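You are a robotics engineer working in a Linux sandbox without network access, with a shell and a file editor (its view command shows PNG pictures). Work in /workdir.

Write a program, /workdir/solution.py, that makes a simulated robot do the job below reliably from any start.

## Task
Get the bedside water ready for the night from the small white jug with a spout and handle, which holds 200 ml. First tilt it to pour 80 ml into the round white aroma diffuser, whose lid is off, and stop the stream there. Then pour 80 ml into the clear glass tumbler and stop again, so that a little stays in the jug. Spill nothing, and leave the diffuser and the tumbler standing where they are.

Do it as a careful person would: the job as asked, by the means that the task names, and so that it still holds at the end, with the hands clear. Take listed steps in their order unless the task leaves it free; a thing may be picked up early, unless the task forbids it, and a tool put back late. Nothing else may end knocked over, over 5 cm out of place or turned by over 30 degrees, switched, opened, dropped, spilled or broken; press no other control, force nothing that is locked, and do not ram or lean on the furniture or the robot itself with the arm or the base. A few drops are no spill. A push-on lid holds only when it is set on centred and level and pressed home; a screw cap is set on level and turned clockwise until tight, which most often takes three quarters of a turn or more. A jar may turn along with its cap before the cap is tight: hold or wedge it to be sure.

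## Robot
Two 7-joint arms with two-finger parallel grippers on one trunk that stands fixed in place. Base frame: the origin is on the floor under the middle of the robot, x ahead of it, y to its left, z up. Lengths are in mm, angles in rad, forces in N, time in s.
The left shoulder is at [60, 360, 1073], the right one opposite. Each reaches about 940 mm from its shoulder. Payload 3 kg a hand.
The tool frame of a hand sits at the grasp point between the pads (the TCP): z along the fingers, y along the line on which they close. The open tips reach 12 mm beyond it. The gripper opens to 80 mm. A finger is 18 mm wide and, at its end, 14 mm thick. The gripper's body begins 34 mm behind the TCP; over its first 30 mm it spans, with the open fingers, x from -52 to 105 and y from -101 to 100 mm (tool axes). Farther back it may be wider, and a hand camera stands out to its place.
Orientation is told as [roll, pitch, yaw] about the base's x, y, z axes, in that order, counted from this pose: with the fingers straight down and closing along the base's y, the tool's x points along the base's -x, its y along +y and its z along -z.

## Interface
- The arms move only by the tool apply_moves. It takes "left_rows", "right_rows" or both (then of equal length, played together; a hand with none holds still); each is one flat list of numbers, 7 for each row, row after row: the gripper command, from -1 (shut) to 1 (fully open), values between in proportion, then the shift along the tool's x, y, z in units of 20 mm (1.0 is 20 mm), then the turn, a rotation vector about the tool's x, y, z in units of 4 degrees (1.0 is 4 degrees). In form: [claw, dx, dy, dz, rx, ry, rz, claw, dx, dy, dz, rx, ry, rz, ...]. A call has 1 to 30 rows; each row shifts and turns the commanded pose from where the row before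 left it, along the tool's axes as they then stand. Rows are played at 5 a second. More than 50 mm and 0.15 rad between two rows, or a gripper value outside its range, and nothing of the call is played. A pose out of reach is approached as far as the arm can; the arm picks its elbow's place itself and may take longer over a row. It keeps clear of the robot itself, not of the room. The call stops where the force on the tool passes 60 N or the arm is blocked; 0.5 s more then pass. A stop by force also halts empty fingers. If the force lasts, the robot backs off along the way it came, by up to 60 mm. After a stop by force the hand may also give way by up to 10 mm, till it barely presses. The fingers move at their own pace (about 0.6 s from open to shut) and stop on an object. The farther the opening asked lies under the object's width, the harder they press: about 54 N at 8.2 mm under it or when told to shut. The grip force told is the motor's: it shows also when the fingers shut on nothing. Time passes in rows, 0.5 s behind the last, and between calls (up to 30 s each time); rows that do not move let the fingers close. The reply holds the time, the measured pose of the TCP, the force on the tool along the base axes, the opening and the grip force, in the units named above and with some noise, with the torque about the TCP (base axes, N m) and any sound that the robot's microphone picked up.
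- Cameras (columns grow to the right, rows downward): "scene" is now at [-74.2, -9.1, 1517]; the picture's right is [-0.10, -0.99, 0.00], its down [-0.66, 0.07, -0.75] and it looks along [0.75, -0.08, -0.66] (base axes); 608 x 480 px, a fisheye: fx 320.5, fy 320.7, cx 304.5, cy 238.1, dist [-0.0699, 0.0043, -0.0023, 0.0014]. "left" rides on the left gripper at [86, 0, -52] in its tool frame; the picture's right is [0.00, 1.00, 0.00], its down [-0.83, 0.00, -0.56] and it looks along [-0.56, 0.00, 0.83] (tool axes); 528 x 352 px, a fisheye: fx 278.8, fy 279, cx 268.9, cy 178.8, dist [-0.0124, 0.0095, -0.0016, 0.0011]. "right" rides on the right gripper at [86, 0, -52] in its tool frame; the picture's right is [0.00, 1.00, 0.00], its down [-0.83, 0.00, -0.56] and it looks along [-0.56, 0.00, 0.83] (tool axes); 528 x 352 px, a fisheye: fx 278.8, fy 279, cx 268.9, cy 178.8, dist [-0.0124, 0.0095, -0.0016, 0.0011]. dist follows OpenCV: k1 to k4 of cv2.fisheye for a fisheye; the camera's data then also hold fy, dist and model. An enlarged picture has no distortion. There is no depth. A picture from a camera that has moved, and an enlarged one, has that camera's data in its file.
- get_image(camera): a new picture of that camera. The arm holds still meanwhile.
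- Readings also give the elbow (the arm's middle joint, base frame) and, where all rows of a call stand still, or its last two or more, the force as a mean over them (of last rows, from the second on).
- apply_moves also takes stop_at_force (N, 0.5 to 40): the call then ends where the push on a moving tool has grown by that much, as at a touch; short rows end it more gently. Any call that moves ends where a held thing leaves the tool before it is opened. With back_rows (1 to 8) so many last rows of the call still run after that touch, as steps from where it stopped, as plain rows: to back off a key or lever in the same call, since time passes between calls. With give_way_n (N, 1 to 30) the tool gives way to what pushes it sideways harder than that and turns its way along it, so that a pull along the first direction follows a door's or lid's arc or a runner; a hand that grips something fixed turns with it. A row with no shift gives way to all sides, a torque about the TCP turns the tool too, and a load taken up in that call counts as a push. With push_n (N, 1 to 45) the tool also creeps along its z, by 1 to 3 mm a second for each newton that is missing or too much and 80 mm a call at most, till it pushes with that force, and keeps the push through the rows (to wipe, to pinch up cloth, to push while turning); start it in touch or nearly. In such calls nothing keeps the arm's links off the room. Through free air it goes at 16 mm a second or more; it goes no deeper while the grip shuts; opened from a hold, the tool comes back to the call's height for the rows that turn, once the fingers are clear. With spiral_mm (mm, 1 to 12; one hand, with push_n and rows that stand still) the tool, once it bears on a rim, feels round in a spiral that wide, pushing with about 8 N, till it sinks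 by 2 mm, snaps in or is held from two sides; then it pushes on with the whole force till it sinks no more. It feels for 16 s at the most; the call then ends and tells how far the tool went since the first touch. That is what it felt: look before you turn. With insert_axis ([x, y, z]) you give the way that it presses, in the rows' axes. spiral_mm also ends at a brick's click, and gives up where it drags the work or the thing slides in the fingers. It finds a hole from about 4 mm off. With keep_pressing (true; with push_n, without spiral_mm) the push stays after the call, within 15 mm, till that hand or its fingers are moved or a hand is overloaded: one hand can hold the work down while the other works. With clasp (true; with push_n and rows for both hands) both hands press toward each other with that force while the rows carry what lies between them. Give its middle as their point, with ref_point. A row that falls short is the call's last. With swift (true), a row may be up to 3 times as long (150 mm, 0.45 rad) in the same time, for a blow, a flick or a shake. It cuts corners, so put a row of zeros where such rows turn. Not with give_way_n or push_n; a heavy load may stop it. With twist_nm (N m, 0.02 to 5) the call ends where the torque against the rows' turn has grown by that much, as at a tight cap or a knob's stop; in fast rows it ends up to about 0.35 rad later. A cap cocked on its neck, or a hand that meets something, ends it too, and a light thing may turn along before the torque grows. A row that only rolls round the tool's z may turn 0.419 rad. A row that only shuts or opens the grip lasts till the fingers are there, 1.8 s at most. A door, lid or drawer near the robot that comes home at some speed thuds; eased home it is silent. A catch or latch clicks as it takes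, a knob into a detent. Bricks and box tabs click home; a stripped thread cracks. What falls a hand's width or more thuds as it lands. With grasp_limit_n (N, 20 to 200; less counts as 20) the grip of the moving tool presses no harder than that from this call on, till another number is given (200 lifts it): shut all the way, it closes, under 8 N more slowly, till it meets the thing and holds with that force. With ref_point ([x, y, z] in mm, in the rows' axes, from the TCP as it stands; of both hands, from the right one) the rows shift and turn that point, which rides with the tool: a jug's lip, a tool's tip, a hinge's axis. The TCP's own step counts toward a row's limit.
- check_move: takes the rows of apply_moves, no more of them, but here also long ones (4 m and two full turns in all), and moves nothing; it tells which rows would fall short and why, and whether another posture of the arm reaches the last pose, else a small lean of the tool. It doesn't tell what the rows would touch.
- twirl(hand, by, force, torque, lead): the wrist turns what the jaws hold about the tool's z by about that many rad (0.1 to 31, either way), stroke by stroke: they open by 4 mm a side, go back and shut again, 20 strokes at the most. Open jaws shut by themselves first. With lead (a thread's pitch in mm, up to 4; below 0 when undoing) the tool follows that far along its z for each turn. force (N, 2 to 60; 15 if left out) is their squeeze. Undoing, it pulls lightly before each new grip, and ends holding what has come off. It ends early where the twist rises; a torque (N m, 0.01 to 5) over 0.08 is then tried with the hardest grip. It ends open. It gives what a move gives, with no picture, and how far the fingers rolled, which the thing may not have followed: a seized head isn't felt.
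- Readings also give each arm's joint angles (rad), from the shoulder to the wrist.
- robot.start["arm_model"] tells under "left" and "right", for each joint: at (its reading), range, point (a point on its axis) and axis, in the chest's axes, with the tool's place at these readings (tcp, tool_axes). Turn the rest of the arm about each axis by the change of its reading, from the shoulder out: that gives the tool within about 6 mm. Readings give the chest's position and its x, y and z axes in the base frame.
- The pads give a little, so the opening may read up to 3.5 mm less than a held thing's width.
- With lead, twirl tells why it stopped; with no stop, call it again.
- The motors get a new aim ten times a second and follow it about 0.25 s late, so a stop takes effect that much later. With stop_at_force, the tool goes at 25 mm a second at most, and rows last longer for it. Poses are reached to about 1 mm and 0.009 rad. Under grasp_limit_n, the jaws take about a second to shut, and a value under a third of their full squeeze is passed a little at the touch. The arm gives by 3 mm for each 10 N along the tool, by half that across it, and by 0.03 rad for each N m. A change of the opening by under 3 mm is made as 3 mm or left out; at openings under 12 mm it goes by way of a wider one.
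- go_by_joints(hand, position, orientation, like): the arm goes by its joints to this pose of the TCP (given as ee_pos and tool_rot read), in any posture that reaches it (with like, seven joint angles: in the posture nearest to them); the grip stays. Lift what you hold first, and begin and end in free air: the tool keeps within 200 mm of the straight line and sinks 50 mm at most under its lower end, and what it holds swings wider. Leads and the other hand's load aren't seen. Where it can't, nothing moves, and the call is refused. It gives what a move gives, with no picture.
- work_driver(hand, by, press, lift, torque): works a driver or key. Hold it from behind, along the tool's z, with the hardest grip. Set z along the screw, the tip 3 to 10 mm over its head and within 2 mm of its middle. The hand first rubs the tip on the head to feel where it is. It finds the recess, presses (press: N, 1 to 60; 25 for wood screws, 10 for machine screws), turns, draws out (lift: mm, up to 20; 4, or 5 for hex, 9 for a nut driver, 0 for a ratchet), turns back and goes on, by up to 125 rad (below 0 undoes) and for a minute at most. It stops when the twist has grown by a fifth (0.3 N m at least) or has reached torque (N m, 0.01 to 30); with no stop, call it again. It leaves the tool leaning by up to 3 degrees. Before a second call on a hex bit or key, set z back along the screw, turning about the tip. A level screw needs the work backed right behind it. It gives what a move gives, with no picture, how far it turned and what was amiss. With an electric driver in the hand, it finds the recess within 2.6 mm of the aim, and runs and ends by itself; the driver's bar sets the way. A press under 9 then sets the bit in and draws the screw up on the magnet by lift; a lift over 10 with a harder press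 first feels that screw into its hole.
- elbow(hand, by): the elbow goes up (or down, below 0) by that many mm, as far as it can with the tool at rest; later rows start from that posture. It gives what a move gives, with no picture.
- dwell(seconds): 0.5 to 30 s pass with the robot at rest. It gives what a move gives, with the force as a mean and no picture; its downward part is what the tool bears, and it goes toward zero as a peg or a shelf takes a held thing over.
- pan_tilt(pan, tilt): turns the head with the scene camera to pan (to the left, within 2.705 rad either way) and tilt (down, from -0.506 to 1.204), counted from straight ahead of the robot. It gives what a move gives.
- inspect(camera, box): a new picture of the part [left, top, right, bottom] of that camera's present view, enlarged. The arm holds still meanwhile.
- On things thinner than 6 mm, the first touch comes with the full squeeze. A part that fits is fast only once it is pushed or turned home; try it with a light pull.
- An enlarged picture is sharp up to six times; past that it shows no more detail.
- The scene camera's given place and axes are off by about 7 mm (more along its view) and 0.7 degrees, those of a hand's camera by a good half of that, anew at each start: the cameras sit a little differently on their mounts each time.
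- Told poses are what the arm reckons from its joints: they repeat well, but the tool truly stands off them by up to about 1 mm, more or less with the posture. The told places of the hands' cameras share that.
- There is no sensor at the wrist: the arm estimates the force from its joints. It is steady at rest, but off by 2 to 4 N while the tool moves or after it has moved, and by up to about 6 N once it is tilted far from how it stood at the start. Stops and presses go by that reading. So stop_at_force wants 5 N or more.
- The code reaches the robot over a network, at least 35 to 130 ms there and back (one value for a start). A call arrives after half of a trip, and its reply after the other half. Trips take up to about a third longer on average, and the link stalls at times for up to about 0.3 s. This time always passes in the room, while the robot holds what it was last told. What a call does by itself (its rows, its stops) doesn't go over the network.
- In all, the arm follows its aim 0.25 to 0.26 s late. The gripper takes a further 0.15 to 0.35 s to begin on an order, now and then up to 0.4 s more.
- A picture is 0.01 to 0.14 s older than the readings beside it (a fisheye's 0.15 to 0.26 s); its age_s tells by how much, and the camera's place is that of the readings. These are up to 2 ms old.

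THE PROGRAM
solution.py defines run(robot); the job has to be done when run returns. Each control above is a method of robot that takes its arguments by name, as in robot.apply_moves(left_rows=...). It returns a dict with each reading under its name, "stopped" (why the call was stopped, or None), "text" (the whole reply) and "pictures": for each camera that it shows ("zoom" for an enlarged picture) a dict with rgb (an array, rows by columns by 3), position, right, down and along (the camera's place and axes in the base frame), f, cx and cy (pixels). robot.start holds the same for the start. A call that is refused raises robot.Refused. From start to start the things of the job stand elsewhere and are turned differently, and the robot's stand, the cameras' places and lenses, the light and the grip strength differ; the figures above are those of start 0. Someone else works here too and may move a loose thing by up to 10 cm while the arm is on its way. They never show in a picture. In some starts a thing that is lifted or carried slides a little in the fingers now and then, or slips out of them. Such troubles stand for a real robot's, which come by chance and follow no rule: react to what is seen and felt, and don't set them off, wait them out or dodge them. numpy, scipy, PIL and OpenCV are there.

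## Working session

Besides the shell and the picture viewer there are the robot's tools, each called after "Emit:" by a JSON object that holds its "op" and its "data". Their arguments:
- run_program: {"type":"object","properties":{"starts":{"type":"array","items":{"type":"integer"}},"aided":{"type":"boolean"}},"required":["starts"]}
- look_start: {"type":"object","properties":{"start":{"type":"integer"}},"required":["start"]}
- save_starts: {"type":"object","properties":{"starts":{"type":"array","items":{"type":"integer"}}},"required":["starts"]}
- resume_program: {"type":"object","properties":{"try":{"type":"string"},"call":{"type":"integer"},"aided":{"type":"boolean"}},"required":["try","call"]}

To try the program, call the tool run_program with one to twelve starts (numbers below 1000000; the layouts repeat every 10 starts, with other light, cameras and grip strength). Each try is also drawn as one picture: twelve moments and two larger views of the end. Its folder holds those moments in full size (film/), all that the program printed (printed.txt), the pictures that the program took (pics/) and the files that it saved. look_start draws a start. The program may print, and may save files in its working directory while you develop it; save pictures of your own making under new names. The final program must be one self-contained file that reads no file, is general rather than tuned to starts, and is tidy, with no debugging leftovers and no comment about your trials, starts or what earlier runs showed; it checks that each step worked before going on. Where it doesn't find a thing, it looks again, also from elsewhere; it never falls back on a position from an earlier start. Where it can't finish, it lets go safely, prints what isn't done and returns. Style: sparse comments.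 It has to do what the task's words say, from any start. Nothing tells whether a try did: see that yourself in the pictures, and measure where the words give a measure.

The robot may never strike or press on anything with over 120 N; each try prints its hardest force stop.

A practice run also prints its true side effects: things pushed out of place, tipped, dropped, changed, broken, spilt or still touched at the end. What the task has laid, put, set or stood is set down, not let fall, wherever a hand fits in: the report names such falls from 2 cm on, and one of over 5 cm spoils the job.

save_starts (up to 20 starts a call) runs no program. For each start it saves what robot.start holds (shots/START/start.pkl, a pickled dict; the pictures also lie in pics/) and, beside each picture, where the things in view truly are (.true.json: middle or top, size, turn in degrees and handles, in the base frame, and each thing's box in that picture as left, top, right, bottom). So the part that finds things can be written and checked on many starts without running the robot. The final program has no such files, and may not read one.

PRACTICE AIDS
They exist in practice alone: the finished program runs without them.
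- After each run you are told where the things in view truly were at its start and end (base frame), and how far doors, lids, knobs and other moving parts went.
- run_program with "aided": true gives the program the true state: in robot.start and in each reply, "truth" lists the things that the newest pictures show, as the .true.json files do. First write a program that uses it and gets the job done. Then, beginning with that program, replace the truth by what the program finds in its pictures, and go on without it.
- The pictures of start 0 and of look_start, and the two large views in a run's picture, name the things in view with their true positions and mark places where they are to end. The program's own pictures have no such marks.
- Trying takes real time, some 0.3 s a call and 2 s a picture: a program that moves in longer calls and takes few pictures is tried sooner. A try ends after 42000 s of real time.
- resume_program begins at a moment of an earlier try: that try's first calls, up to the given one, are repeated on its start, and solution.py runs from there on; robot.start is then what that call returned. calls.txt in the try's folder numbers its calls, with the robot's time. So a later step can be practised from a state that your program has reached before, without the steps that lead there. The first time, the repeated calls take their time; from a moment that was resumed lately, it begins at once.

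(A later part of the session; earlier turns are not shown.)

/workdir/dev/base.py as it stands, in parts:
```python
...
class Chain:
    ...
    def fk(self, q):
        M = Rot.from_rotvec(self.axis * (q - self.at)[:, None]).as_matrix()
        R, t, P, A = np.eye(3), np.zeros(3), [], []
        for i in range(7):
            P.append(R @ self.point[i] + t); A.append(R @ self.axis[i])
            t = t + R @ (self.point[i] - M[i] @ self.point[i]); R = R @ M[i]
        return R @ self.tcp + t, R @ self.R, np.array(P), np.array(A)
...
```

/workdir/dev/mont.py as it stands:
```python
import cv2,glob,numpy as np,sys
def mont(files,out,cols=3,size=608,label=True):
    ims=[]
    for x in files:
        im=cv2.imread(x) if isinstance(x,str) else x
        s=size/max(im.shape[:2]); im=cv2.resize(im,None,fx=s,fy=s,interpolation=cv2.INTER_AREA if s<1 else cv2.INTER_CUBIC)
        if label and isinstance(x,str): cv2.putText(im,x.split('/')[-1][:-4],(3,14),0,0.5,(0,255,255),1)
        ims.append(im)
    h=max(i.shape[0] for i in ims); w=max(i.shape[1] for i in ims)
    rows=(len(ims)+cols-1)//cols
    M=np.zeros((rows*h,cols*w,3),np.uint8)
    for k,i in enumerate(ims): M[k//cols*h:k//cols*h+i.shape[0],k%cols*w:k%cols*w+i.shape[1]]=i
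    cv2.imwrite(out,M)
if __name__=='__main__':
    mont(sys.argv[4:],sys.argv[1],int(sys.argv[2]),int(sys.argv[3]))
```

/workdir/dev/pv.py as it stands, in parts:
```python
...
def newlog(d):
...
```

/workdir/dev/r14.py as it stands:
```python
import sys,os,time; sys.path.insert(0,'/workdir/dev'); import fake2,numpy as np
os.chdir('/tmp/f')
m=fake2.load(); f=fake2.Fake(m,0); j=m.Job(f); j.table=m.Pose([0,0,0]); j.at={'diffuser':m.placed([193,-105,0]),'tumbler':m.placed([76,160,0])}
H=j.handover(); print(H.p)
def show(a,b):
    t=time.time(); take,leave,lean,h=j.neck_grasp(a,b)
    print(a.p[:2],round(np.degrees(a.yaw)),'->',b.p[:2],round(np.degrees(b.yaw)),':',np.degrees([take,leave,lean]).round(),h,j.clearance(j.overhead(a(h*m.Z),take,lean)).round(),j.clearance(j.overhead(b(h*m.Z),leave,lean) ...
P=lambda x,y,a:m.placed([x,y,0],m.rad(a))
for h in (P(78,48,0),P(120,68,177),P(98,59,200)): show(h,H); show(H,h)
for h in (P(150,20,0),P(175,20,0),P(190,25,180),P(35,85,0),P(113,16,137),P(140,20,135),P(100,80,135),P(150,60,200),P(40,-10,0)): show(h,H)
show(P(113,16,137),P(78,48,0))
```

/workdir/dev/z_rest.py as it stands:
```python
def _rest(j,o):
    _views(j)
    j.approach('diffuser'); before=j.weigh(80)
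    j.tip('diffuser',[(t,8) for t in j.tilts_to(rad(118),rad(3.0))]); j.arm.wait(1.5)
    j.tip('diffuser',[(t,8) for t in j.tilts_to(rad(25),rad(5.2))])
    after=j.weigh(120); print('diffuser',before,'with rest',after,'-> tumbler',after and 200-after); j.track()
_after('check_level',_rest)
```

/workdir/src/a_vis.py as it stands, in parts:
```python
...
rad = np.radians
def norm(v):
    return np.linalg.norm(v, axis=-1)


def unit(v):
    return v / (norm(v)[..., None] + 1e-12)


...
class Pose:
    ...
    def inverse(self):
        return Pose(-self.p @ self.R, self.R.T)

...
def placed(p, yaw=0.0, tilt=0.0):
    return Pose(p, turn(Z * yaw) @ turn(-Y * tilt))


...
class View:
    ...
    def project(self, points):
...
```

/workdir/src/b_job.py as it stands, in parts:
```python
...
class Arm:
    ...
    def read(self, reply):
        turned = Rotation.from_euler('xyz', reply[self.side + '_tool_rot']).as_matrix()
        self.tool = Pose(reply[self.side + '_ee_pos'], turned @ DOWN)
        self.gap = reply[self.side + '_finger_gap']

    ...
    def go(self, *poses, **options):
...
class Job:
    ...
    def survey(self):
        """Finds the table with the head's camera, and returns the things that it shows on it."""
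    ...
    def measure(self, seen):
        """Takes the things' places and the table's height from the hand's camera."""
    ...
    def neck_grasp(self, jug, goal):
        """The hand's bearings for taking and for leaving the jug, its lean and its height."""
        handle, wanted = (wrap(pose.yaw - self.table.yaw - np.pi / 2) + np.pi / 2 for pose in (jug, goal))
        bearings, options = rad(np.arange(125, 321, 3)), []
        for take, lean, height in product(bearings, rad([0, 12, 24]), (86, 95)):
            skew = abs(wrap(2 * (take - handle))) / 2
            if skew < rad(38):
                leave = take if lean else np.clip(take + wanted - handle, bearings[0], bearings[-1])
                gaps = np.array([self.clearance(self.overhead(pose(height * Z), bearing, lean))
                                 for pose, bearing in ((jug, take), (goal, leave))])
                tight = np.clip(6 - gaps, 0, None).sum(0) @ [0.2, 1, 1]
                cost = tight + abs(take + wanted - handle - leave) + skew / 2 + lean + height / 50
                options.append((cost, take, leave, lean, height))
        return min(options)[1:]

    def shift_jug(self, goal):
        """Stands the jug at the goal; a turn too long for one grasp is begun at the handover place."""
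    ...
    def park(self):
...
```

```bash
cd /workdir; cat > dev/z_deep.py <<'E'


_run2=_run
def _run(robot):
    j=Job(robot); j.park(); j.measure(j.survey())
    t=j.table.inverse()(j.at['tumbler'].p)[:2]
    G={(100,161):(165,28,0),(60,185):(185,35,180),(63,172):(150,75,190),(144,163):(45,-40,0)}
    g=G[min(G,key=lambda k:norm(np.array(k)+[3,0]-t))]; print('dev: standing the jug at',g)
    try: j.shift_jug(j.table*placed([*g[:2],0],rad(g[2])))
    except Trouble as e: print('dev trouble',e)
    j.park(); print('dev: now the job')
    _run2(robot)
E
export OMP_NUM_THREADS=1; python - <<'E'
import sys,os; sys.path.insert(0,'/workdir/dev'); import fake2
os.chdir('/tmp/f')
for n in (0,1,4,7): fake2.go(n,extra=''.join(open('/workdir/dev/'+f).read() for f in('z_log.py','z_rest.py','z_deep.py')))
E
cat src/a_vis.py src/b_job.py dev/z_log.py dev/z_rest.py dev/z_deep.py > solution.py
```

```text
dev: standing the jug at (165, 28, 0)
dev: now the job
   posture [-0.34  0.18  0.37  2.32 -0.1   0.66  0.11]
The level in the tumbler shows about 80 ml
diffuser 79 with rest 107 -> tumbler 93
Done: 79 of 80 ml poured into the diffuser
Done: 80 of 80 ml poured into the tumbler
  -> 0 {'diffuser': 107, 'tumbler': 80, 'spill': 0} t 175 calls 69 ik 121.2 q7 -2.84 1.86 jug [50. 13. -1.] 0
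dev: standing the jug at (185, 35, 180)
dev: now the job
   posture [0.04 0.17 0.   2.32 0.   0.65 0.04]
The level in the tumbler shows about 80 ml
diffuser 79 with rest 107 -> tumbler 93
Done: 79 of 80 ml poured into the diffuser
Done: 80 of 80 ml poured into the tumbler
  -> 1 {'diffuser': 107, 'tumbler': 80, 'spill': 0} t 165 calls 69 ik 66.6 q7 -0.95 1.91 jug [ 28. -18.  -1.] 0
dev: standing the jug at (150, 75, 190)
dev: now the job
   posture [ 0.03  0.16  0.01  2.32 -0.    0.66  0.04]
The level in the tumbler shows about 80 ml
diffuser 79 with rest 107 -> tumbler 93
Done: 79 of 80 ml poured into the diffuser
Done: 80 of 80 ml poured into the tumbler
  -> 4 {'diffuser': 107, 'tumbler': 80, 'spill': 0} t 164 calls 68 ik 28.9 q7 -0.93 1.95 jug [-3. 34. -1.] 0
dev: standing the jug at (45, -40, 0)
dev: now the job
   posture [-0.18  0.17  0.22  2.32 -0.06  0.66  0.08]
The level in the tumbler shows about 80 ml
diffuser 79 with rest 107 -> tumbler 93
Done: 79 of 80 ml poured into the diffuser
Done: 80 of 80 ml poured into the tumbler
  -> 7 {'diffuser': 107, 'tumbler': 80, 'spill': 0} t 158 calls 61 ik 0.1 q7 -2.43 1.96 jug [ 41. -87.  -1.] 0
```

```bash
cd /workdir; sed -n 1,60p dev/base.py | grep -n "class Chain" -A32; export OMP_NUM_THREADS=1; python - <<'E'
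import sys,os; sys.path.insert(0,'/workdir/dev'); import fake2,numpy as np
os.chdir('/tmp/f')
for n in (0,4):
    f=fake2.go(n,extra=''.join(open('/workdir/dev/'+f).read() for f in('z_log.py','z_deep.py')))
    print(f.start['arm_model']['right']['range'])
    for (T,J,c,g),q in zip(f.path,f.qs):
        p=f.chain.fk(q)[0]; e=np.linalg.norm(p-f.E(T.p))
        if e>2: print(c,T.p.round(),T.R[:,2].round(2),q.round(2),round(e))
E
```

```text
dev: standing the jug at (165, 28, 0)
dev: now the job
   posture [-0.34  0.18  0.37  2.32 -0.1   0.66  0.11]
The level in the tumbler shows about 80 ml
Done: 79 of 80 ml poured into the diffuser
Done: 80 of 80 ml poured into the tumbler
  -> 0 {'diffuser': 79, 'tumbler': 80, 'spill': 0} t 158 calls 65 ik 121.2 q7 -2.84 0.75 jug [50. 13. -1.] 0
[[-2.86234, 2.86234], [-1.72788, 1.72788], [-2.86234, 2.86234], [0.10472, 3.03687], [-2.86234, 2.86234], [-0.57596, 3.12414], [-3.64774, 2.07694]]
6 [ 32.  51. 173.] [ 0.41 -0.01 -0.91] [ 0.24  0.86  0.07  2.69 -0.14 -0.58 -0.28] 50
6 [ 47.  51. 148.] [ 0.41 -0.01 -0.91] [ 0.22  0.95  0.11  2.59 -0.1  -0.58 -0.32] 47
6 [ 62.  51. 123.] [ 0.41 -0.01 -0.91] [ 0.22  1.03  0.13  2.5  -0.07 -0.58 -0.36] 44
6 [ 62.  51. 123.] [ 0.41 -0.01 -0.91] [ 0.2   1.03  0.15  2.5  -0.06 -0.58 -0.38] 44
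7 [ 64.  51. 118.] [ 0.41 -0.01 -0.91] [ 0.19  1.05  0.17  2.48 -0.04 -0.58 -0.4 ] 43
7 [ 68.  51. 110.] [ 0.41 -0.01 -0.91] [ 0.18  1.08  0.18  2.46 -0.03 -0.58 -0.42] 42
7 [ 71.  51. 102.] [ 0.41 -0.01 -0.91] [ 0.18  1.1   0.18  2.43 -0.02 -0.58 -0.43] 41
7 [75. 51. 94.] [ 0.41 -0.01 -0.91] [ 0.17  1.13  0.19  2.4  -0.02 -0.58 -0.44] 40
7 [78. 51. 86.] [ 0.41 -0.01 -0.91] [ 0.17  1.15  0.19  2.37 -0.01 -0.58 -0.45] 39
7 [78. 51. 86.] [ 0.41 -0.01 -0.91] [ 0.17  1.15  0.19  2.37 -0.01 -0.58 -0.45] 39
8 [78. 51. 86.] [ 0.41 -0.01 -0.91] [ 0.17  1.15  0.19  2.37 -0.01 -0.58 -0.46] 39
8 [78. 51. 86.] [ 0.41 -0.01 -0.91] [ 0.17  1.15  0.2   2.37 -0.01 -0.58 -0.46] 39
8 [78. 51. 86.] [ 0.41 -0.01 -0.91] [ 0.16  1.15  0.2   2.37 -0.01 -0.58 -0.46] 39
9 [78. 51. 93.] [ 0.41 -0.01 -0.91] [ 0.16  1.13  0.2   2.39 -0.   -0.58 -0.46] 39
9 [73. 46. 93.] [ 0.41 -0.01 -0.91] [ 0.14  1.13  0.2   2.4  -0.01 -0.58 -0.47] 40
9 [68. 42. 93.] [ 0.41 -0.01 -0.91] [ 0.12  1.13  0.2   2.41 -0.02 -0.58 -0.49] 42
9 [62. 37. 93.] [ 0.41 -0.01 -0.91] [ 0.09  1.14  0.21  2.42 -0.03 -0.58 -0.51] 43
9 [57. 33. 93.] [ 0.41 -0.01 -0.91] [ 0.07  1.14  0.21  2.43 -0.03 -0.58 -0.53] 44
9 [52. 29. 93.] [ 0.41 -0.01 -0.91] [ 0.04  1.14  0.22  2.43 -0.04 -0.58 -0.55] 46
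9 [46. 24. 93.] [ 0.41 -0.01 -0.91] [ 0.01  1.14  0.23  2.44 -0.04 -0.58 -0.58] 47
9 [41. 20. 93.] [ 0.41 -0.01 -0.91] [-0.03  1.15  0.24  2.45 -0.04 -0.58 -0.61] 48
9 [41. 20. 93.] [ 0.41 -0.01 -0.91] [-0.04  1.15  0.25  2.45 -0.03 -0.58 -0.63] 47
9 [41. 20. 93.] [ 0.41 -0.01 -0.91] [-0.05  1.15  0.26  2.45 -0.03 -0.58 -0.64] 47
9 [41. 20. 93.] [ 0.41 -0.01 -0.91] [-0.05  1.15  0.26  2.45 -0.02 -0.58 -0.65] 47
9 [49. 20. 93.] [ 0.41 -0.01 -0.91] [-0.05  1.15  0.27  2.43 -0.01 -0.58 -0.65] 44
9 [57. 21. 93.] [ 0.41 -0.01 -0.91] [-0.03  1.15  0.27  2.42  0.   -0.58 -0.65] 40
9 [64. 21. 93.] [ 0.41 -0.01 -0.91] [-0.02  1.15  0.27  2.4   0.01 -0.58 -0.64] 36
9 [72. 22. 93.] [ 0.41 -0.01 -0.91] [-0.    1.15  0.27  2.38  0.02 -0.58 -0.63] 33
9 [80. 22. 93.] [ 0.41 -0.01 -0.91] [ 0.02  1.14  0.27  2.36  0.02 -0.58 -0.61] 29
9 [88. 23. 93.] [ 0.41 -0.01 -0.91] [ 0.04  1.14  0.26  2.34  0.03 -0.58 -0.6 ] 25
9 [95. 23. 93.] [ 0.41 -0.01 -0.91] [ 0.05  1.14  0.26  2.33  0.03 -0.58 -0.59] 21
9 [103.  24.  93.] [ 0.41 -0.01 -0.91] [ 0.07  1.14  0.26  2.31  0.03 -0.58 -0.57] 18
9 [111.  25.  93.] [ 0.41 -0.01 -0.91] [ 0.09  1.13  0.25  2.29  0.03 -0.58 -0.56] 14
9 [119.  25.  93.] [ 0.41 -0.01 -0.91] [ 0.11  1.13  0.24  2.27  0.04 -0.58 -0.54] 10
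9 [126.  26.  93.] [ 0.41 -0.01 -0.91] [ 0.12  1.13  0.24  2.25  0.04 -0.58 -0.53] 6
9 [134.  26.  93.] [ 0.41 -0.01 -0.91] [ 0.14  1.13  0.23  2.23  0.04 -0.58 -0.52] 2
21 [119.  28. 173.] [ 0.41 -0.01 -0.91] [ 0.49  0.87 -0.18  2.42 -0.45 -0.58  0.15] 6
24 [134.  26.  93.] [ 0.41 -0.01 -0.91] [ 0.2   1.12  0.16  2.23 -0.05 -0.58 -0.39] 2
24 [126.  26.  93.] [ 0.41 -0.01 -0.91] [ 0.19  1.12  0.17  2.25 -0.05 -0.58 -0.41] 6
24 [118.  25.  93.] [ 0.41 -0.01 -0.91] [ 0.17  1.12  0.17  2.27 -0.04 -0.58 -0.42] 10
24 [111.  25.  93.] [ 0.41 -0.01 -0.91] [ 0.15  1.12  0.18  2.29 -0.04 -0.58 -0.44] 14
24 [103.  24.  93.] [ 0.41 -0.01 -0.91] [ 0.14  1.12  0.19  2.31 -0.04 -0.58 -0.46] 18
24 [95. 24. 93.] [ 0.41 -0.01 -0.91] [ 0.12  1.13  0.19  2.32 -0.04 -0.58 -0.48] 21
24 [87. 23. 93.] [ 0.41 -0.01 -0.91] [ 0.1   1.13  0.2   2.34 -0.04 -0.58 -0.49] 25
24 [80. 23. 93.] [ 0.41 -0.01 -0.91] [ 0.08  1.13  0.21  2.36 -0.04 -0.58 -0.51] 29
24 [72. 22. 93.] [ 0.41 -0.01 -0.91] [ 0.06  1.13  0.21  2.38 -0.04 -0.58 -0.53] 33
24 [64. 22. 93.] [ 0.41 -0.01 -0.91] [ 0.04  1.14  0.22  2.4  -0.04 -0.58 -0.55] 36
24 [56. 21. 93.] [ 0.41 -0.01 -0.91] [ 0.01  1.14  0.23  2.42 -0.04 -0.58 -0.57] 40
24 [49. 21. 93.] [ 0.41 -0.01 -0.91] [-0.01  1.14  0.24  2.43 -0.04 -0.58 -0.6 ] 44
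24 [41. 20. 93.] [ 0.41 -0.01 -0.91] [-0.03  1.15  0.24  2.45 -0.04 -0.58 -0.62] 47
24 [41. 20. 93.] [ 0.41 -0.01 -0.91] [-0.04  1.15  0.25  2.45 -0.03 -0.58 -0.64] 47
24 [41. 20. 93.] [ 0.41 -0.01 -0.91] [-0.05  1.15  0.26  2.45 -0.02 -0.58 -0.65] 47
24 [41. 20. 93.] [ 0.41 -0.01 -0.91] [-0.06  1.15  0.27  2.45 -0.02 -0.58 -0.66] 47
24 [41. 20. 93.] [ 0.41 -0.01 -0.91] [-0.06  1.16  0.27  2.45 -0.01 -0.58 -0.66] 47
24 [41. 20. 93.] [ 0.41 -0.01 -0.91] [-0.07  1.16  0.27  2.45 -0.01 -0.58 -0.67] 47
25 [41. 20. 91.] [ 0.41 -0.01 -0.91] [-0.07  1.17  0.28  2.45 -0.01 -0.58 -0.67] 48
25 [41. 20. 88.] [ 0.41 -0.01 -0.91] [-0.07  1.17  0.28  2.44 -0.01 -0.58 -0.68] 48
25 [41. 20. 86.] [ 0.41 -0.01 -0.91] [-0.07  1.18  0.28  2.43 -0.01 -0.58 -0.68] 48
25 [41. 20. 86.] [ 0.41 -0.01 -0.91] [-0.08  1.18  0.28  2.43 -0.01 -0.58 -0.69] 48
26 [41. 20. 86.] [ 0.41 -0.01 -0.91] [-0.08  1.18  0.28  2.43 -0.   -0.58 -0.69] 48
26 [41. 20. 86.] [ 0.41 -0.01 -0.91] [-0.08  1.18  0.28  2.43 -0.   -0.58 -0.69] 48
26 [41. 20. 86.] [ 0.41 -0.01 -0.91] [-0.08  1.18  0.28  2.43 -0.   -0.58 -0.69] 48
27 [ 33.  20. 104.] [ 0.41 -0.01 -0.91] [-0.1   1.13  0.29  2.5  -0.   -0.58 -0.69] 50
27 [ 25.  20. 123.] [ 0.41 -0.01 -0.91] [-0.11  1.07  0.3   2.56 -0.   -0.58 -0.69] 51
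27 [ 15.  20. 144.] [ 0.41 -0.01 -0.91] [-0.14  1.    0.31  2.64 -0.01 -0.58 -0.69] 52
27 [  5.  20. 166.] [ 0.41 -0.01 -0.91] [-0.17  0.93  0.32  2.71 -0.01 -0.58 -0.69] 51
27 [ -5.  20. 188.] [ 0.41 -0.01 -0.91] [-0.2   0.86  0.34  2.78 -0.01 -0.58 -0.68] 49
27 [ -5.  20. 188.] [ 0.41 -0.01 -0.91] [-0.2   0.86  0.34  2.78 -0.01 -0.58 -0.69] 49
28 [ -3.  20. 186.] [ 0.28 -0.   -0.96] [-0.07  0.77  0.3   2.75  0.11 -0.58 -0.65] 4
dev: standing the jug at (150, 75, 190)
dev: now the job
   posture [ 0.03  0.16  0.01  2.32 -0.    0.66  0.04]
The level in the tumbler shows about 80 ml
Done: 79 of 80 ml poured into the diffuser
Done: 80 of 80 ml poured into the tumbler
  -> 4 {'diffuser': 79, 'tumbler': 80, 'spill': 0} t 147 calls 64 ik 28.9 q7 -0.93 0.78 jug [-3. 34. -1.] 0
[[-2.86234, 2.86234], [-1.72788, 1.72788], [-2.86234, 2.86234], [0.10472, 3.03687], [-2.86234, 2.86234], [-0.57596, 3.12414], [-3.64774, 2.07694]]
9 [55. 27. 93.] [ 0.4   0.06 -0.91] [ 0.35  1.12  0.2   2.25 -0.06 -0.58 -0.49] 3
9 [48. 23. 93.] [ 0.4   0.06 -0.91] [ 0.32  1.12  0.21  2.27 -0.06 -0.58 -0.51] 5
9 [41. 20. 93.] [ 0.4   0.06 -0.91] [ 0.3   1.12  0.21  2.29 -0.06 -0.58 -0.53] 8
9 [41. 20. 93.] [ 0.4   0.06 -0.91] [ 0.29  1.12  0.22  2.29 -0.05 -0.58 -0.54] 8
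9 [41. 20. 93.] [ 0.4   0.06 -0.91] [ 0.29  1.12  0.23  2.29 -0.04 -0.58 -0.56] 8
9 [41. 20. 93.] [ 0.4   0.06 -0.91] [ 0.28  1.13  0.23  2.29 -0.03 -0.58 -0.57] 8
9 [48. 23. 93.] [ 0.4   0.06 -0.91] [ 0.3   1.13  0.24  2.27 -0.02 -0.58 -0.57] 5
9 [55. 27. 93.] [ 0.4   0.06 -0.91] [ 0.31  1.13  0.24  2.25 -0.   -0.58 -0.57] 3
24 [55. 27. 93.] [ 0.4   0.06 -0.91] [ 0.36  1.12  0.19  2.25 -0.07 -0.58 -0.47] 3
24 [48. 23. 93.] [ 0.4   0.06 -0.91] [ 0.33  1.12  0.2   2.27 -0.07 -0.58 -0.49] 6
24 [41. 20. 93.] [ 0.4   0.06 -0.91] [ 0.31  1.12  0.21  2.28 -0.07 -0.58 -0.52] 8
24 [41. 20. 93.] [ 0.4   0.06 -0.91] [ 0.3   1.12  0.22  2.29 -0.05 -0.58 -0.53] 8
24 [41. 20. 93.] [ 0.4   0.06 -0.91] [ 0.29  1.12  0.22  2.29 -0.04 -0.58 -0.55] 8
24 [41. 20. 93.] [ 0.4   0.06 -0.91] [ 0.29  1.13  0.23  2.29 -0.04 -0.58 -0.56] 8
24 [41. 20. 93.] [ 0.4   0.06 -0.91] [ 0.28  1.13  0.24  2.29 -0.03 -0.58 -0.57] 8
24 [41. 20. 93.] [ 0.4   0.06 -0.91] [ 0.28  1.13  0.24  2.29 -0.02 -0.58 -0.58] 8
25 [41. 20. 91.] [ 0.4   0.06 -0.91] [ 0.27  1.14  0.24  2.28 -0.02 -0.58 -0.58] 8
25 [41. 20. 88.] [ 0.4   0.06 -0.91] [ 0.27  1.14  0.25  2.27 -0.02 -0.58 -0.59] 8
25 [41. 20. 86.] [ 0.4   0.06 -0.91] [ 0.27  1.15  0.25  2.27 -0.02 -0.58 -0.6 ] 9
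25 [41. 20. 86.] [ 0.4   0.06 -0.91] [ 0.27  1.15  0.25  2.27 -0.01 -0.58 -0.6 ] 9
26 [41. 20. 86.] [ 0.4   0.06 -0.91] [ 0.27  1.15  0.25  2.27 -0.01 -0.58 -0.6 ] 9
26 [41. 20. 86.] [ 0.4   0.06 -0.91] [ 0.27  1.15  0.25  2.27 -0.01 -0.58 -0.61] 9
26 [41. 20. 86.] [ 0.4   0.06 -0.91] [ 0.26  1.15  0.26  2.27 -0.01 -0.58 -0.61] 9
27 [ 33.  19. 104.] [ 0.4   0.06 -0.91] [ 0.25  1.1   0.26  2.33 -0.01 -0.58 -0.61] 10
27 [ 25.  18. 123.] [ 0.4   0.06 -0.91] [ 0.23  1.04  0.27  2.4  -0.01 -0.58 -0.61] 11
27 [ 15.  18. 144.] [ 0.4   0.06 -0.91] [ 0.21  0.97  0.28  2.47 -0.01 -0.58 -0.6 ] 12
27 [  5.  18. 166.] [ 0.4   0.06 -0.91] [ 0.19  0.9   0.29  2.55 -0.01 -0.58 -0.6 ] 12
27 [ -5.  18. 188.] [ 0.4   0.06 -0.91] [ 0.16  0.82  0.31  2.62 -0.01 -0.58 -0.59] 11
27 [ -5.  18. 188.] [ 0.4   0.06 -0.91] [ 0.16  0.82  0.31  2.62 -0.01 -0.58 -0.6 ] 11
```

```bash
cd /workdir; ls runs/020_start39 runs/020_start39/film; cat dev/pv.py; grep -l "fan" dev/r1[0-4].py; cat dev/r13.py
```

```text
runs/020_start39:
calls.txt
film
film.png
log.pkl
pics
printed.txt
solution.py
trace.txt

runs/020_start39/film:
00_0s.png
01_7s.png
02_18s.png
03_31s.png
04_47s.png
05_58s.png
06_79s.png
07_93s.png
08_105s.png
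09_118s.png
10_139s.png
11_148s.png
import sys,pickle,os
sys.path.insert(0,'/workdir/src'); sys.path.insert(0,'/workdir/dev')
import a_vis as V
from a_vis import *
from mont import mont
import time
deg=np.degrees
np.set_printoptions(precision=2,suppress=True,linewidth=200)
def getlog(d,tags=None):
    L=pickle.load(open(f'/workdir/runs/{d}/log.pkl','rb')); B={}
    for e in L:
        e['T']={t['name']:t for t in e['truth'] or []}
        if tags is None or e['tag'] in tags: e['pic']['rgb']=cv2.imdecode(e['pic']['rgb'],1)
        e['tool']=Pose(*e['right']); B[e['tag']]=e
    return B
def truths(B):
    T={}
    for e in list(B.values())[::-1]: T.update(e['T'])
    tz=T['tumbler']['foot_top_z'][0]
    return tz,placed(np.r_[T['aroma diffuser']['centre'][:2],tz]),placed(np.r_[T['tumbler']['centre'][:2],tz]),rad(T['aroma diffuser']['yaw']+180)
def tjug(e,tz):
    j=e['T']['milk jug']; a=rad(j['yaw']); return placed(np.r_[j['centre'][:2],tz]-19*heading(a),a)
def draw(view,items,size=520,hidden=None,pad=15):
    O=[outline(view,s,p,hidden) for s,p in items]
    uv=view.project(np.vstack([o[0] for o in O])); c=(uv.min(0)+uv.max(0))/2; h=(uv.max(0)-uv.min(0)).max()/2+pad; k=size/2/h
    M=np.array([[k,0,size/2-k*c[0]],[0,k,size/2-k*c[1]]])
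    im=cv2.warpAffine(np.clip(view.raw[...,::-1]*215,0,255).astype(np.uint8),M,(size,size),flags=cv2.INTER_CUBIC)
    for o in O:
        P,m,kd=o[:3]
        for a,b,q in zip(view.project(P),view.project(P+2*m),kd):
            a=(M@np.r_[a,1]*16).astype(int); b=(M@np.r_[b,1]*16).astype(int)
            cv2.line(im,tuple(a),tuple(b),{1:(0,0,255),-1:(255,0,0),0:(0,200,0),2:(255,0,255)}[q],1,cv2.LINE_AA,4)
    return im
DOWN=np.diag([-1.,1,-1])
def newlog(d):
    L=pickle.load(open(f'/workdir/runs/{d}/log.pkl','rb'))
    for e in L:
        e['T']={t['name']:t for t in e['truth'] or []}; e['pic']['rgb']=cv2.imdecode(e['pic']['rgb'],1)
        r=e['r']; e['tool']=Pose(r['right_ee_pos'],Rotation.from_euler('xyz',r['right_tool_rot']).as_matrix()@DOWN); e['gap']=r['right_finger_gap']
        s=e['state']; P=lambda x:Pose(*x) if x else None
        e['at']={k:P(v) for k,v in s['at'].items()}; e['hold']=P(s['hold']); e['table']=P(s['table'])
        e['bgr']=e['pic']['rgb'][...,::-1]
    return L
def vw(e): return View(e['pic'],e['tool'].R@e['state']['mount'] if e['tag'].endswith('right') else e['state']['head_error'])
from pv import *
for s in (31,32,33,35,36,39):
    L=newlog(f'020_start{s}'); o=[]
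    for e in L:
        if e['tag'].endswith('zoom') and e['clock']>70 and ('check_level' in e['tag'] or '_views' in e['tag']):
            v=vw(e)
            if v.shows(e['at']['tumbler'](90*Z),80): o.append((e['tag'][:9],tumbler_content(v,e['at']['tumbler'])))
    e=L[8]; print(s,[(a,b and round(b,1)) for a,b in o],e['table'].inverse()(e['at']['tumbler'].p))
```

```bash
cd /workdir/dev; export OMP_NUM_THREADS=1; cat > r15.py <<'E'
from pv import *
L=newlog('020_start39'); tab=L[8]['table']; he=L[8]['state']['head_error']; mo=L[8]['state']['mount']
print([e['tag'] for e in L[:10]])
T={}
for e in L: T.update(e['T'])
for k in T:
    if 'fan' in k: print(k,T[k],tab.inverse()(T[k].get('centre',T[k].get('top'))))
ims=[]
for e in (L[1],L[4],L[5],L[6]):
    v=View(e['pic'],e['tool'].R@mo if e['tag'].endswith('right') else he)
    k=900/v.size[0]; im=cv2.resize(e['bgr'],None,fx=k,fy=k,interpolation=cv2.INTER_CUBIC)
    c=tab.inverse()(T['fan head']['centre']); r=tab.inverse()(T['fan rotor']['centre']); ax=unit(r-c); side=np.cross(Z,ax)
    for R,col in((90,(0,0,255)),(110,(0,255,0))):
        a=np.linspace(0,2*np.pi,40)[:,None]
        for p in v.project(tab(r+R*(np.cos(a)*side+np.sin(a)*Z))): cv2.circle(im,tuple(((p+.5)*k-.5).round().astype(int).clip(-9999,9999)),2,col,-1)
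    ims.append(im)
mont(ims,'/tmp/m1.png',2,800)
E
python r15.py
```

```text
['0:survey:scene', '1:survey:zoom', '2:<lambda>/_views:zoom', '3:<lambda>/_views:zoom', '4:measure:right', '5:measure:right', '6:shift_jug/check_jug:right', '7:shift_jug/check_jug:right', '8:take_handle/check_jug:right', '9:take_handle/check_jug:right']
fan head {'name': 'fan head', 'centre': [587.0, 136.0, 723.0], 'handles': [[601.0, 124.0, 839.0]], 'moves': 'turns', 'axis': [-0.65, -0.76, 0.0], 'pivot': [529.0, 185.0, 691.0], 'now': -0.0, 'shut_open': [0.0, 25.0]} [308.03  59.12 221.27]
fan rotor {'name': 'fan rotor', 'centre': [601.0, 124.0, 723.0], 'moves': 'turns', 'axis': [0.76, -0.65, 0.0], 'pivot': [601.0, 124.0, 723.0], 'now': -0.0, 'shut_open': [0.0, 360.0]} [308.12  40.69 221.27]
fan high button {'name': 'fan high button', 'centre': [485.0, 134.0, 524.0], 'handles': [[485.0, 134.0, 527.0]], 'moves': 'slides', 'axis': [0.0, 0.0, -1.0], 'now': -0.0, 'shut_open': [0.0, 3.0]} [239.75 134.93  22.27]
desk fan {'name': 'desk fan', 'centre': [529.0, 169.0, 589.0], 'size': [180.0, 180.0, 177.0], 'yaw': 50.0, 'tilt': 0, 'foot_top_z': [501.0, 678.0]} [295.01 124.58  87.27]
fan off button {'name': 'fan off button', 'centre': [471.0, 179.0, 524.0], 'handles': [[471.0, 179.0, 527.0]], 'moves': 'slides', 'axis': [0.0, 0.0, -1.0], 'now': -0.0, 'shut_open': [0.0, 3.0]} [264.61 174.97  22.27]
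desk fan cord {'name': 'desk fan cord', 'centre': [548.0, 297.0, 517.0], 'corners': [[575.0, 315.0, 526.0], [574.0, 318.0, 547.0], [501.0, 258.0, 513.0], [501.0, 258.0, 513.0]], 'top_z': 561.0} [404.23 193.99  15.27]
desk fan plug {'name': 'desk fan plug', 'centre': [582.0, 325.0, 591.0], 'size': [36.0, 40.0, 43.0], 'yaw': -40.0, 'tilt': 90, 'foot_top_z': [571.0, 611.0]} [447.65 186.61  89.27]
fan low button {'name': 'fan low button', 'centre': [477.0, 154.0, 524.0], 'handles': [[477.0, 154.0, 527.0]], 'moves': 'slides', 'axis': [0.0, 0.0, -1.0], 'now': -0.0, 'shut_open': [0.0, 3.0]} [249.64 154.07  22.27]
```

View /tmp/m1.png

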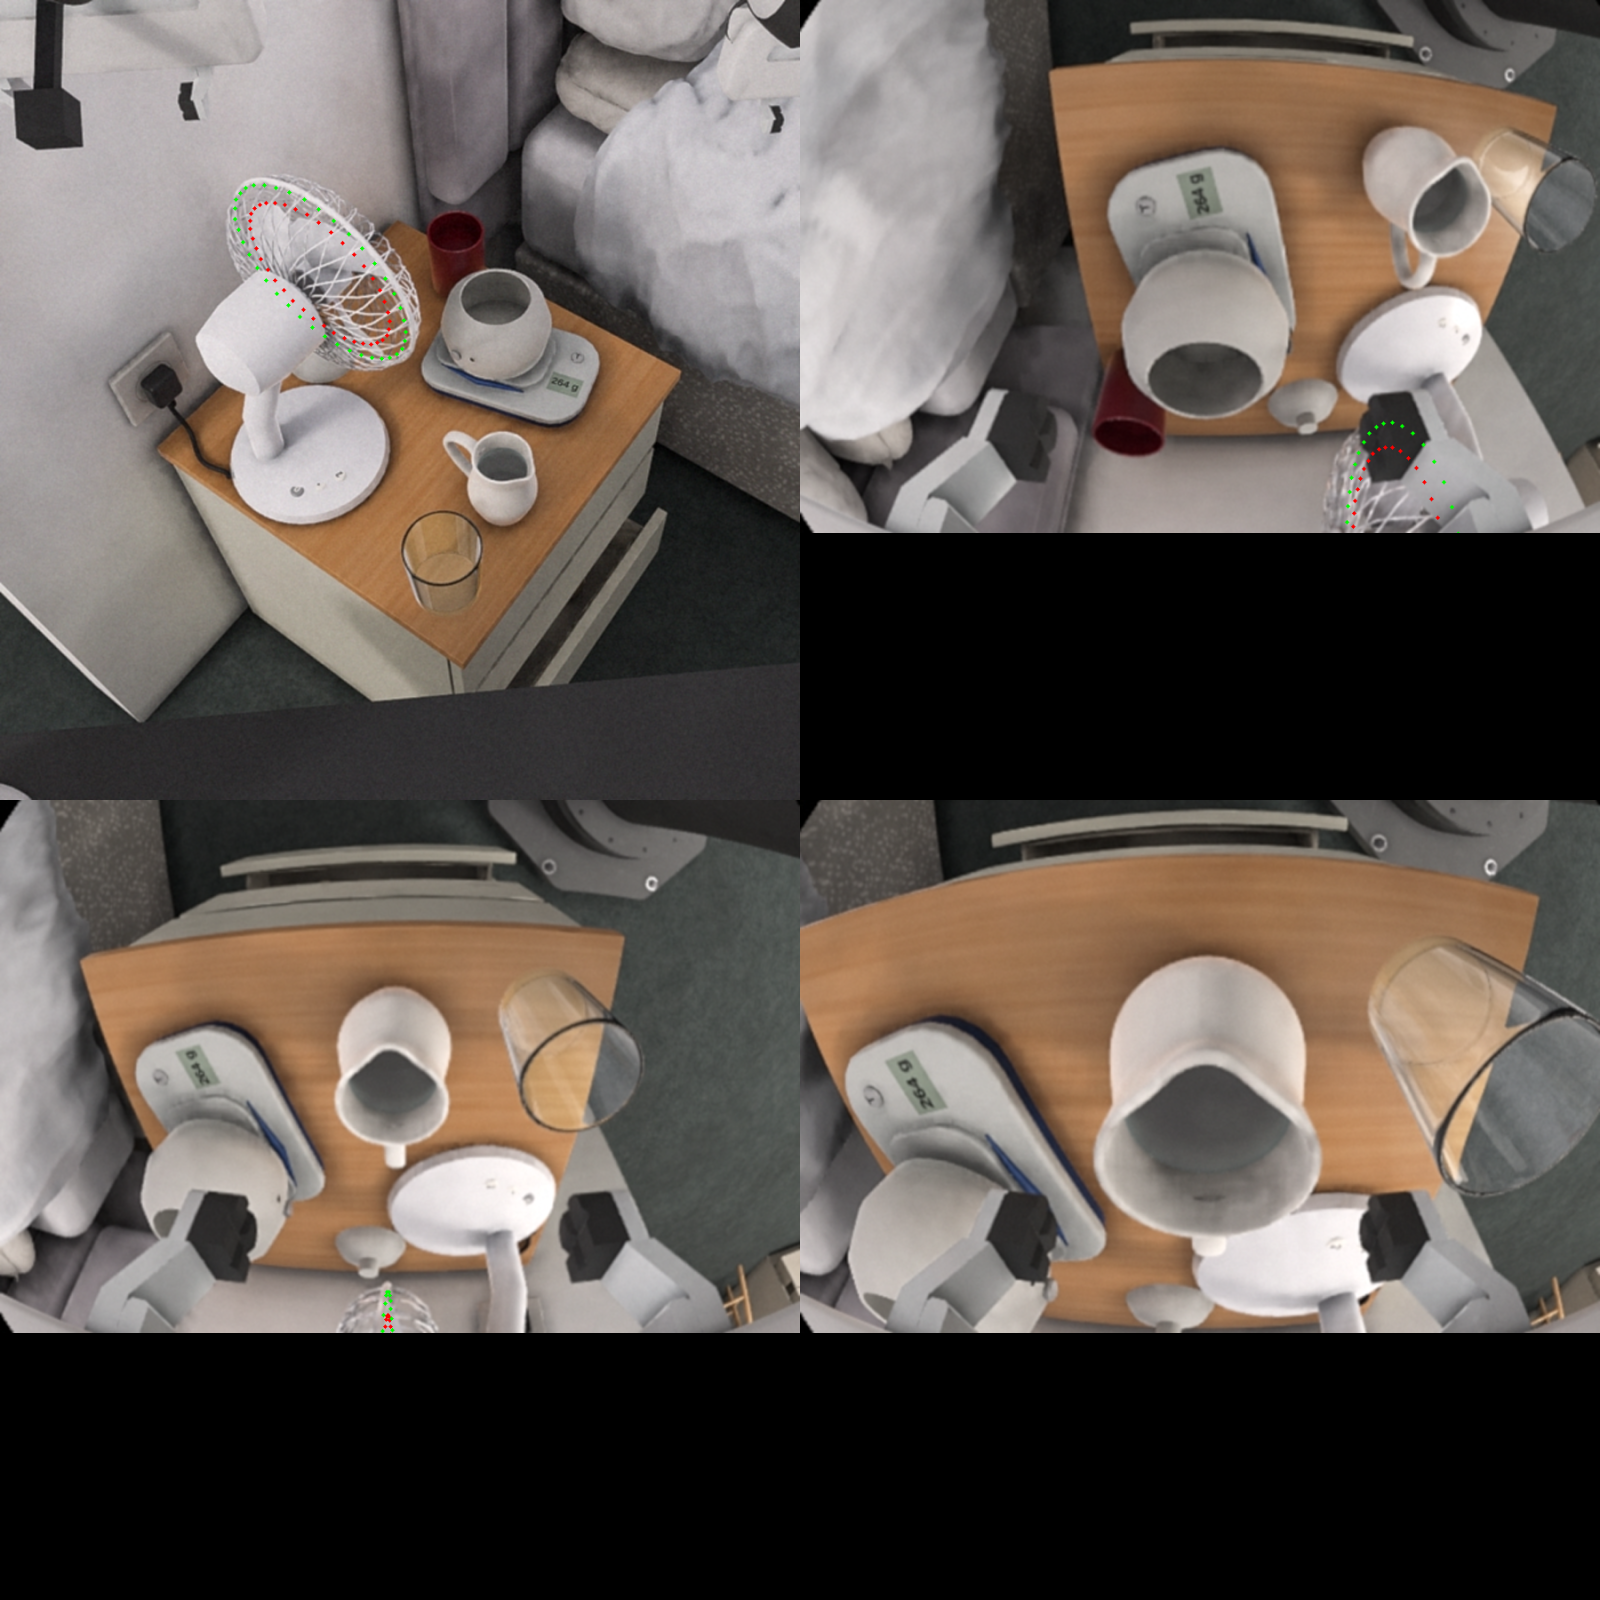

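```bash
cd /workdir; sed -i 's/rad(\[0, 12, 24\])/rad([0, 7, 14])/' src/b_job.py; sed -i 's/(185,35,180)/(168,35,180)/; s/(165,28,0)/(160,30,0)/' dev/z_deep.py; export OMP_NUM_THREADS=1; python dev/r14.py; python - <<'E'
import sys,os; sys.path.insert(0,'/workdir/dev'); import fake2
os.chdir('/tmp/f')
for n in (0,1,4,7): fake2.go(n,extra=''.join(open('/workdir/dev/'+f).read() for f in('z_log.py','z_rest.py','z_deep.py')))
import io,contextlib
for n in range(10):
    b=io.StringIO()
    with contextlib.redirect_stdout(b): fake2.go(n,[(1,'jug',(160,30),0)]); fake2.go(n)
    print('\n'.join(l for l in b.getvalue().splitlines() if '->' in l or 'NOT' in l or 'Inter' in l))
E
cat src/a_vis.py src/b_job.py dev/z_log.py dev/z_rest.py dev/z_deep.py > solution.py
```

```text
[41. 25.  0.]
[78. 48.] 0 -> [41. 25.] 135 : [179. 314.   0.] 86 [52. 54. 22.] [50. 49. 28.] 0.02
[41. 25.] 135 -> [78. 48.] 0 : [314. 179.   0.] 86 [50. 49. 28.] [52. 54. 22.] 0.03
[120.  68.] 177 -> [41. 25.] 135 : [176. 134.   0.] 86 [ 9. 40. 17.] [50. 99. 28.] 0.02
[41. 25.] 135 -> [120.  68.] 177 : [134. 176.   0.] 86 [50. 99. 28.] [ 9. 40. 17.] 0.03
[98. 59.] -160 -> [41. 25.] 135 : [200. 135.   0.] 86 [23. 41. 12.] [51. 99. 28.] 0.02
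[41. 25.] 135 -> [98. 59.] -160 : [134. 199.   0.] 86 [50. 99. 28.] [24. 41. 12.] 0.03
[150.  20.] 0 -> [41. 25.] 135 : [179. 179.  14.] 95 [-2. 13. 28.] [99. 89. 36.] 0.02
[175.  20.] 0 -> [41. 25.] 135 : [179. 179.   7.] 95 [-22.   7.  36.] [93. 84. 37.] 0.02
[190.  25.] 180 -> [41. 25.] 135 : [179. 179.  14.] 95 [-26.   6.  44.] [99. 89. 36.] 0.02
[35. 85.] 0 -> [41. 25.] 135 : [188. 320.   0.] 86 [ 93. 102.   7.] [47. 52. 28.] 0.02
[113.  16.] 137 -> [41. 25.] 135 : [161. 159.   0.] 86 [ 9. 37. 28.] [78. 96. 28.] 0.03
[140.  20.] 135 -> [41. 25.] 135 : [170. 170.  14.] 86 [ 6.  7. 19.] [ 96. 104.  24.] 0.03
[100.  80.] 135 -> [41. 25.] 135 : [149. 149.   0.] 86 [ 6. 98. 14.] [65. 97. 28.] 0.03
[150.  60.] -160 -> [41. 25.] 135 : [179. 179.  14.] 86 [-2. 23. 19.] [99. 89. 27.] 0.02
[ 40. -10.] 0 -> [41. 25.] 135 : [179. 314.   0.] 86 [90. 77. 31.] [50. 49. 28.] 0.02
[113.  16.] 137 -> [78. 48.] 0 : [173. 125.   0.] 86 [15. 17. 28.] [ 7. 91. 28.] 0.03
dev: standing the jug at (160, 30, 0)
dev: now the job
   posture [-0.06  0.17  0.1   2.32 -0.03  0.65  0.06]
The level in the tumbler shows about 80 ml
diffuser 79 with rest 107 -> tumbler 93
Done: 79 of 80 ml poured into the diffuser
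Done: 80 of 80 ml poured into the tumbler
  -> 0 {'diffuser': 107, 'tumbler': 80, 'spill': 0} t 162 calls 63 ik 0.1 q7 -2.84 1.86 jug [49. 14. -1.] 0
dev: standing the jug at (168, 35, 180)
dev: now the job
   posture [ 0.06  0.17 -0.02  2.32  0.01  0.65  0.03]
The level in the tumbler shows about 80 ml
diffuser 79 with rest 107 -> tumbler 93
Done: 79 of 80 ml poured into the diffuser
Done: 80 of 80 ml poured into the tumbler
  -> 1 {'diffuser': 107, 'tumbler': 80, 'spill': 0} t 164 calls 69 ik 0.2 q7 -0.95 1.91 jug [ 28. -18.  -1.] 0
dev: standing the jug at (150, 75, 190)
dev: now the job
   posture [ 0.14  0.16 -0.1   2.32  0.03  0.66  0.02]
The level in the tumbler shows about 80 ml
diffuser 79 with rest 107 -> tumbler 93
Done: 79 of 80 ml poured into the diffuser
Done: 80 of 80 ml poured into the tumbler
  -> 4 {'diffuser': 107, 'tumbler': 80, 'spill': 0} t 163 calls 68 ik 0.1 q7 -0.93 1.95 jug [-3. 34. -1.] 0
dev: standing the jug at (45, -40, 0)
dev: now the job
   posture [-0.18  0.17  0.22  2.32 -0.06  0.66  0.08]
The level in the tumbler shows about 80 ml
diffuser 79 with rest 107 -> tumbler 93
Done: 79 of 80 ml poured into the diffuser
Done: 80 of 80 ml poured into the tumbler
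  -> 7 {'diffuser': 107, 'tumbler': 80, 'spill': 0} t 158 calls 61 ik 0.1 q7 -2.43 1.96 jug [ 41. -87.  -1.] 0
  -> 0 {'diffuser': 79, 'tumbler': 80, 'spill': 0} t 113 calls 44 ik 0.1 q7 -2.84 0.77 jug [49. 14. -1.] 0
  -> 0 {'diffuser': 79, 'tumbler': 80, 'spill': 0} t 110 calls 42 ik 0.1 q7 -2.84 0.75 jug [-0.  0. -1.] 0
  -> 1 {'diffuser': 79, 'tumbler': 80, 'spill': 0} t 114 calls 44 ik 0.2 q7 -2.24 0.77 jug [ 32. -21.  -1.] -178
  -> 1 {'diffuser': 79, 'tumbler': 80, 'spill': 0} t 100 calls 42 ik 0.2 q7 -0.96 0.77 jug [ 0. -0. -0.] 0
  -> 2 {'diffuser': 79, 'tumbler': 80, 'spill': 0} t 113 calls 44 ik 0.2 q7 -2.14 0.78 jug [50. 17. -1.] 0
  -> 2 {'diffuser': 79, 'tumbler': 80, 'spill': 0} t 109 calls 42 ik 0.2 q7 -2.14 0.78 jug [-0.  0. -1.] 0
  -> 3 {'diffuser': 79, 'tumbler': 80, 'spill': 0} t 113 calls 44 ik 0.2 q7 -2.26 0.88 jug [50. 17. -1.] 0
  -> 3 {'diffuser': 79, 'tumbler': 80, 'spill': 0} t 109 calls 42 ik 0.2 q7 -2.26 0.88 jug [-0.  0. -1.] 0
  -> 4 {'diffuser': 79, 'tumbler': 80, 'spill': 0} t 114 calls 44 ik 0.2 q7 -2.29 0.79 jug [29.  2. -1.] 171
  -> 4 {'diffuser': 79, 'tumbler': 80, 'spill': 0} t 99 calls 42 ik 0.1 q7 -0.93 0.79 jug [ 0. -0. -1.] 0
  -> 5 {'diffuser': 79, 'tumbler': 80, 'spill': 0} t 113 calls 44 ik 0.1 q7 -2.36 0.85 jug [39. -8. -1.] 161
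  -> 5 {'diffuser': 79, 'tumbler': 80, 'spill': 0} t 99 calls 42 ik 0.1 q7 -1.13 0.85 jug [ 0. -0. -1.] 0
  -> 6 {'diffuser': 79, 'tumbler': 80, 'spill': 0} t 114 calls 44 ik 0.2 q7 -2.3 0.92 jug [50. 20. -1.] 0
  -> 6 {'diffuser': 79, 'tumbler': 80, 'spill': 0} t 110 calls 42 ik 0.2 q7 -2.3 0.92 jug [ 0. -0. -1.] 0
  -> 7 {'diffuser': 79, 'tumbler': 80, 'spill': 0} t 114 calls 44 ik 0.1 q7 -2.43 0.9 jug [48. 19. -1.] 0
  -> 7 {'diffuser': 79, 'tumbler': 80, 'spill': 0} t 110 calls 42 ik 0.1 q7 -2.43 0.9 jug [ 0.  0. -1.] 0
  -> 8 {'diffuser': 79, 'tumbler': 80, 'spill': 0} t 114 calls 44 ik 0.2 q7 -2.4 0.96 jug [45. 25. -1.] 0
  -> 8 {'diffuser': 79, 'tumbler': 80, 'spill': 0} t 110 calls 42 ik 0.2 q7 -2.4 0.96 jug [-0. -0. -1.] 0
  -> 9 {'diffuser': 79, 'tumbler': 80, 'spill': 0} t 114 calls 44 ik 0.1 q7 -2.35 0.81 jug [46. 22. -1.] 0
  -> 9 {'diffuser': 79, 'tumbler': 80, 'spill': 0} t 110 calls 42 ik 0.1 q7 -2.35 0.81 jug [-0. -0. -1.] 0
```

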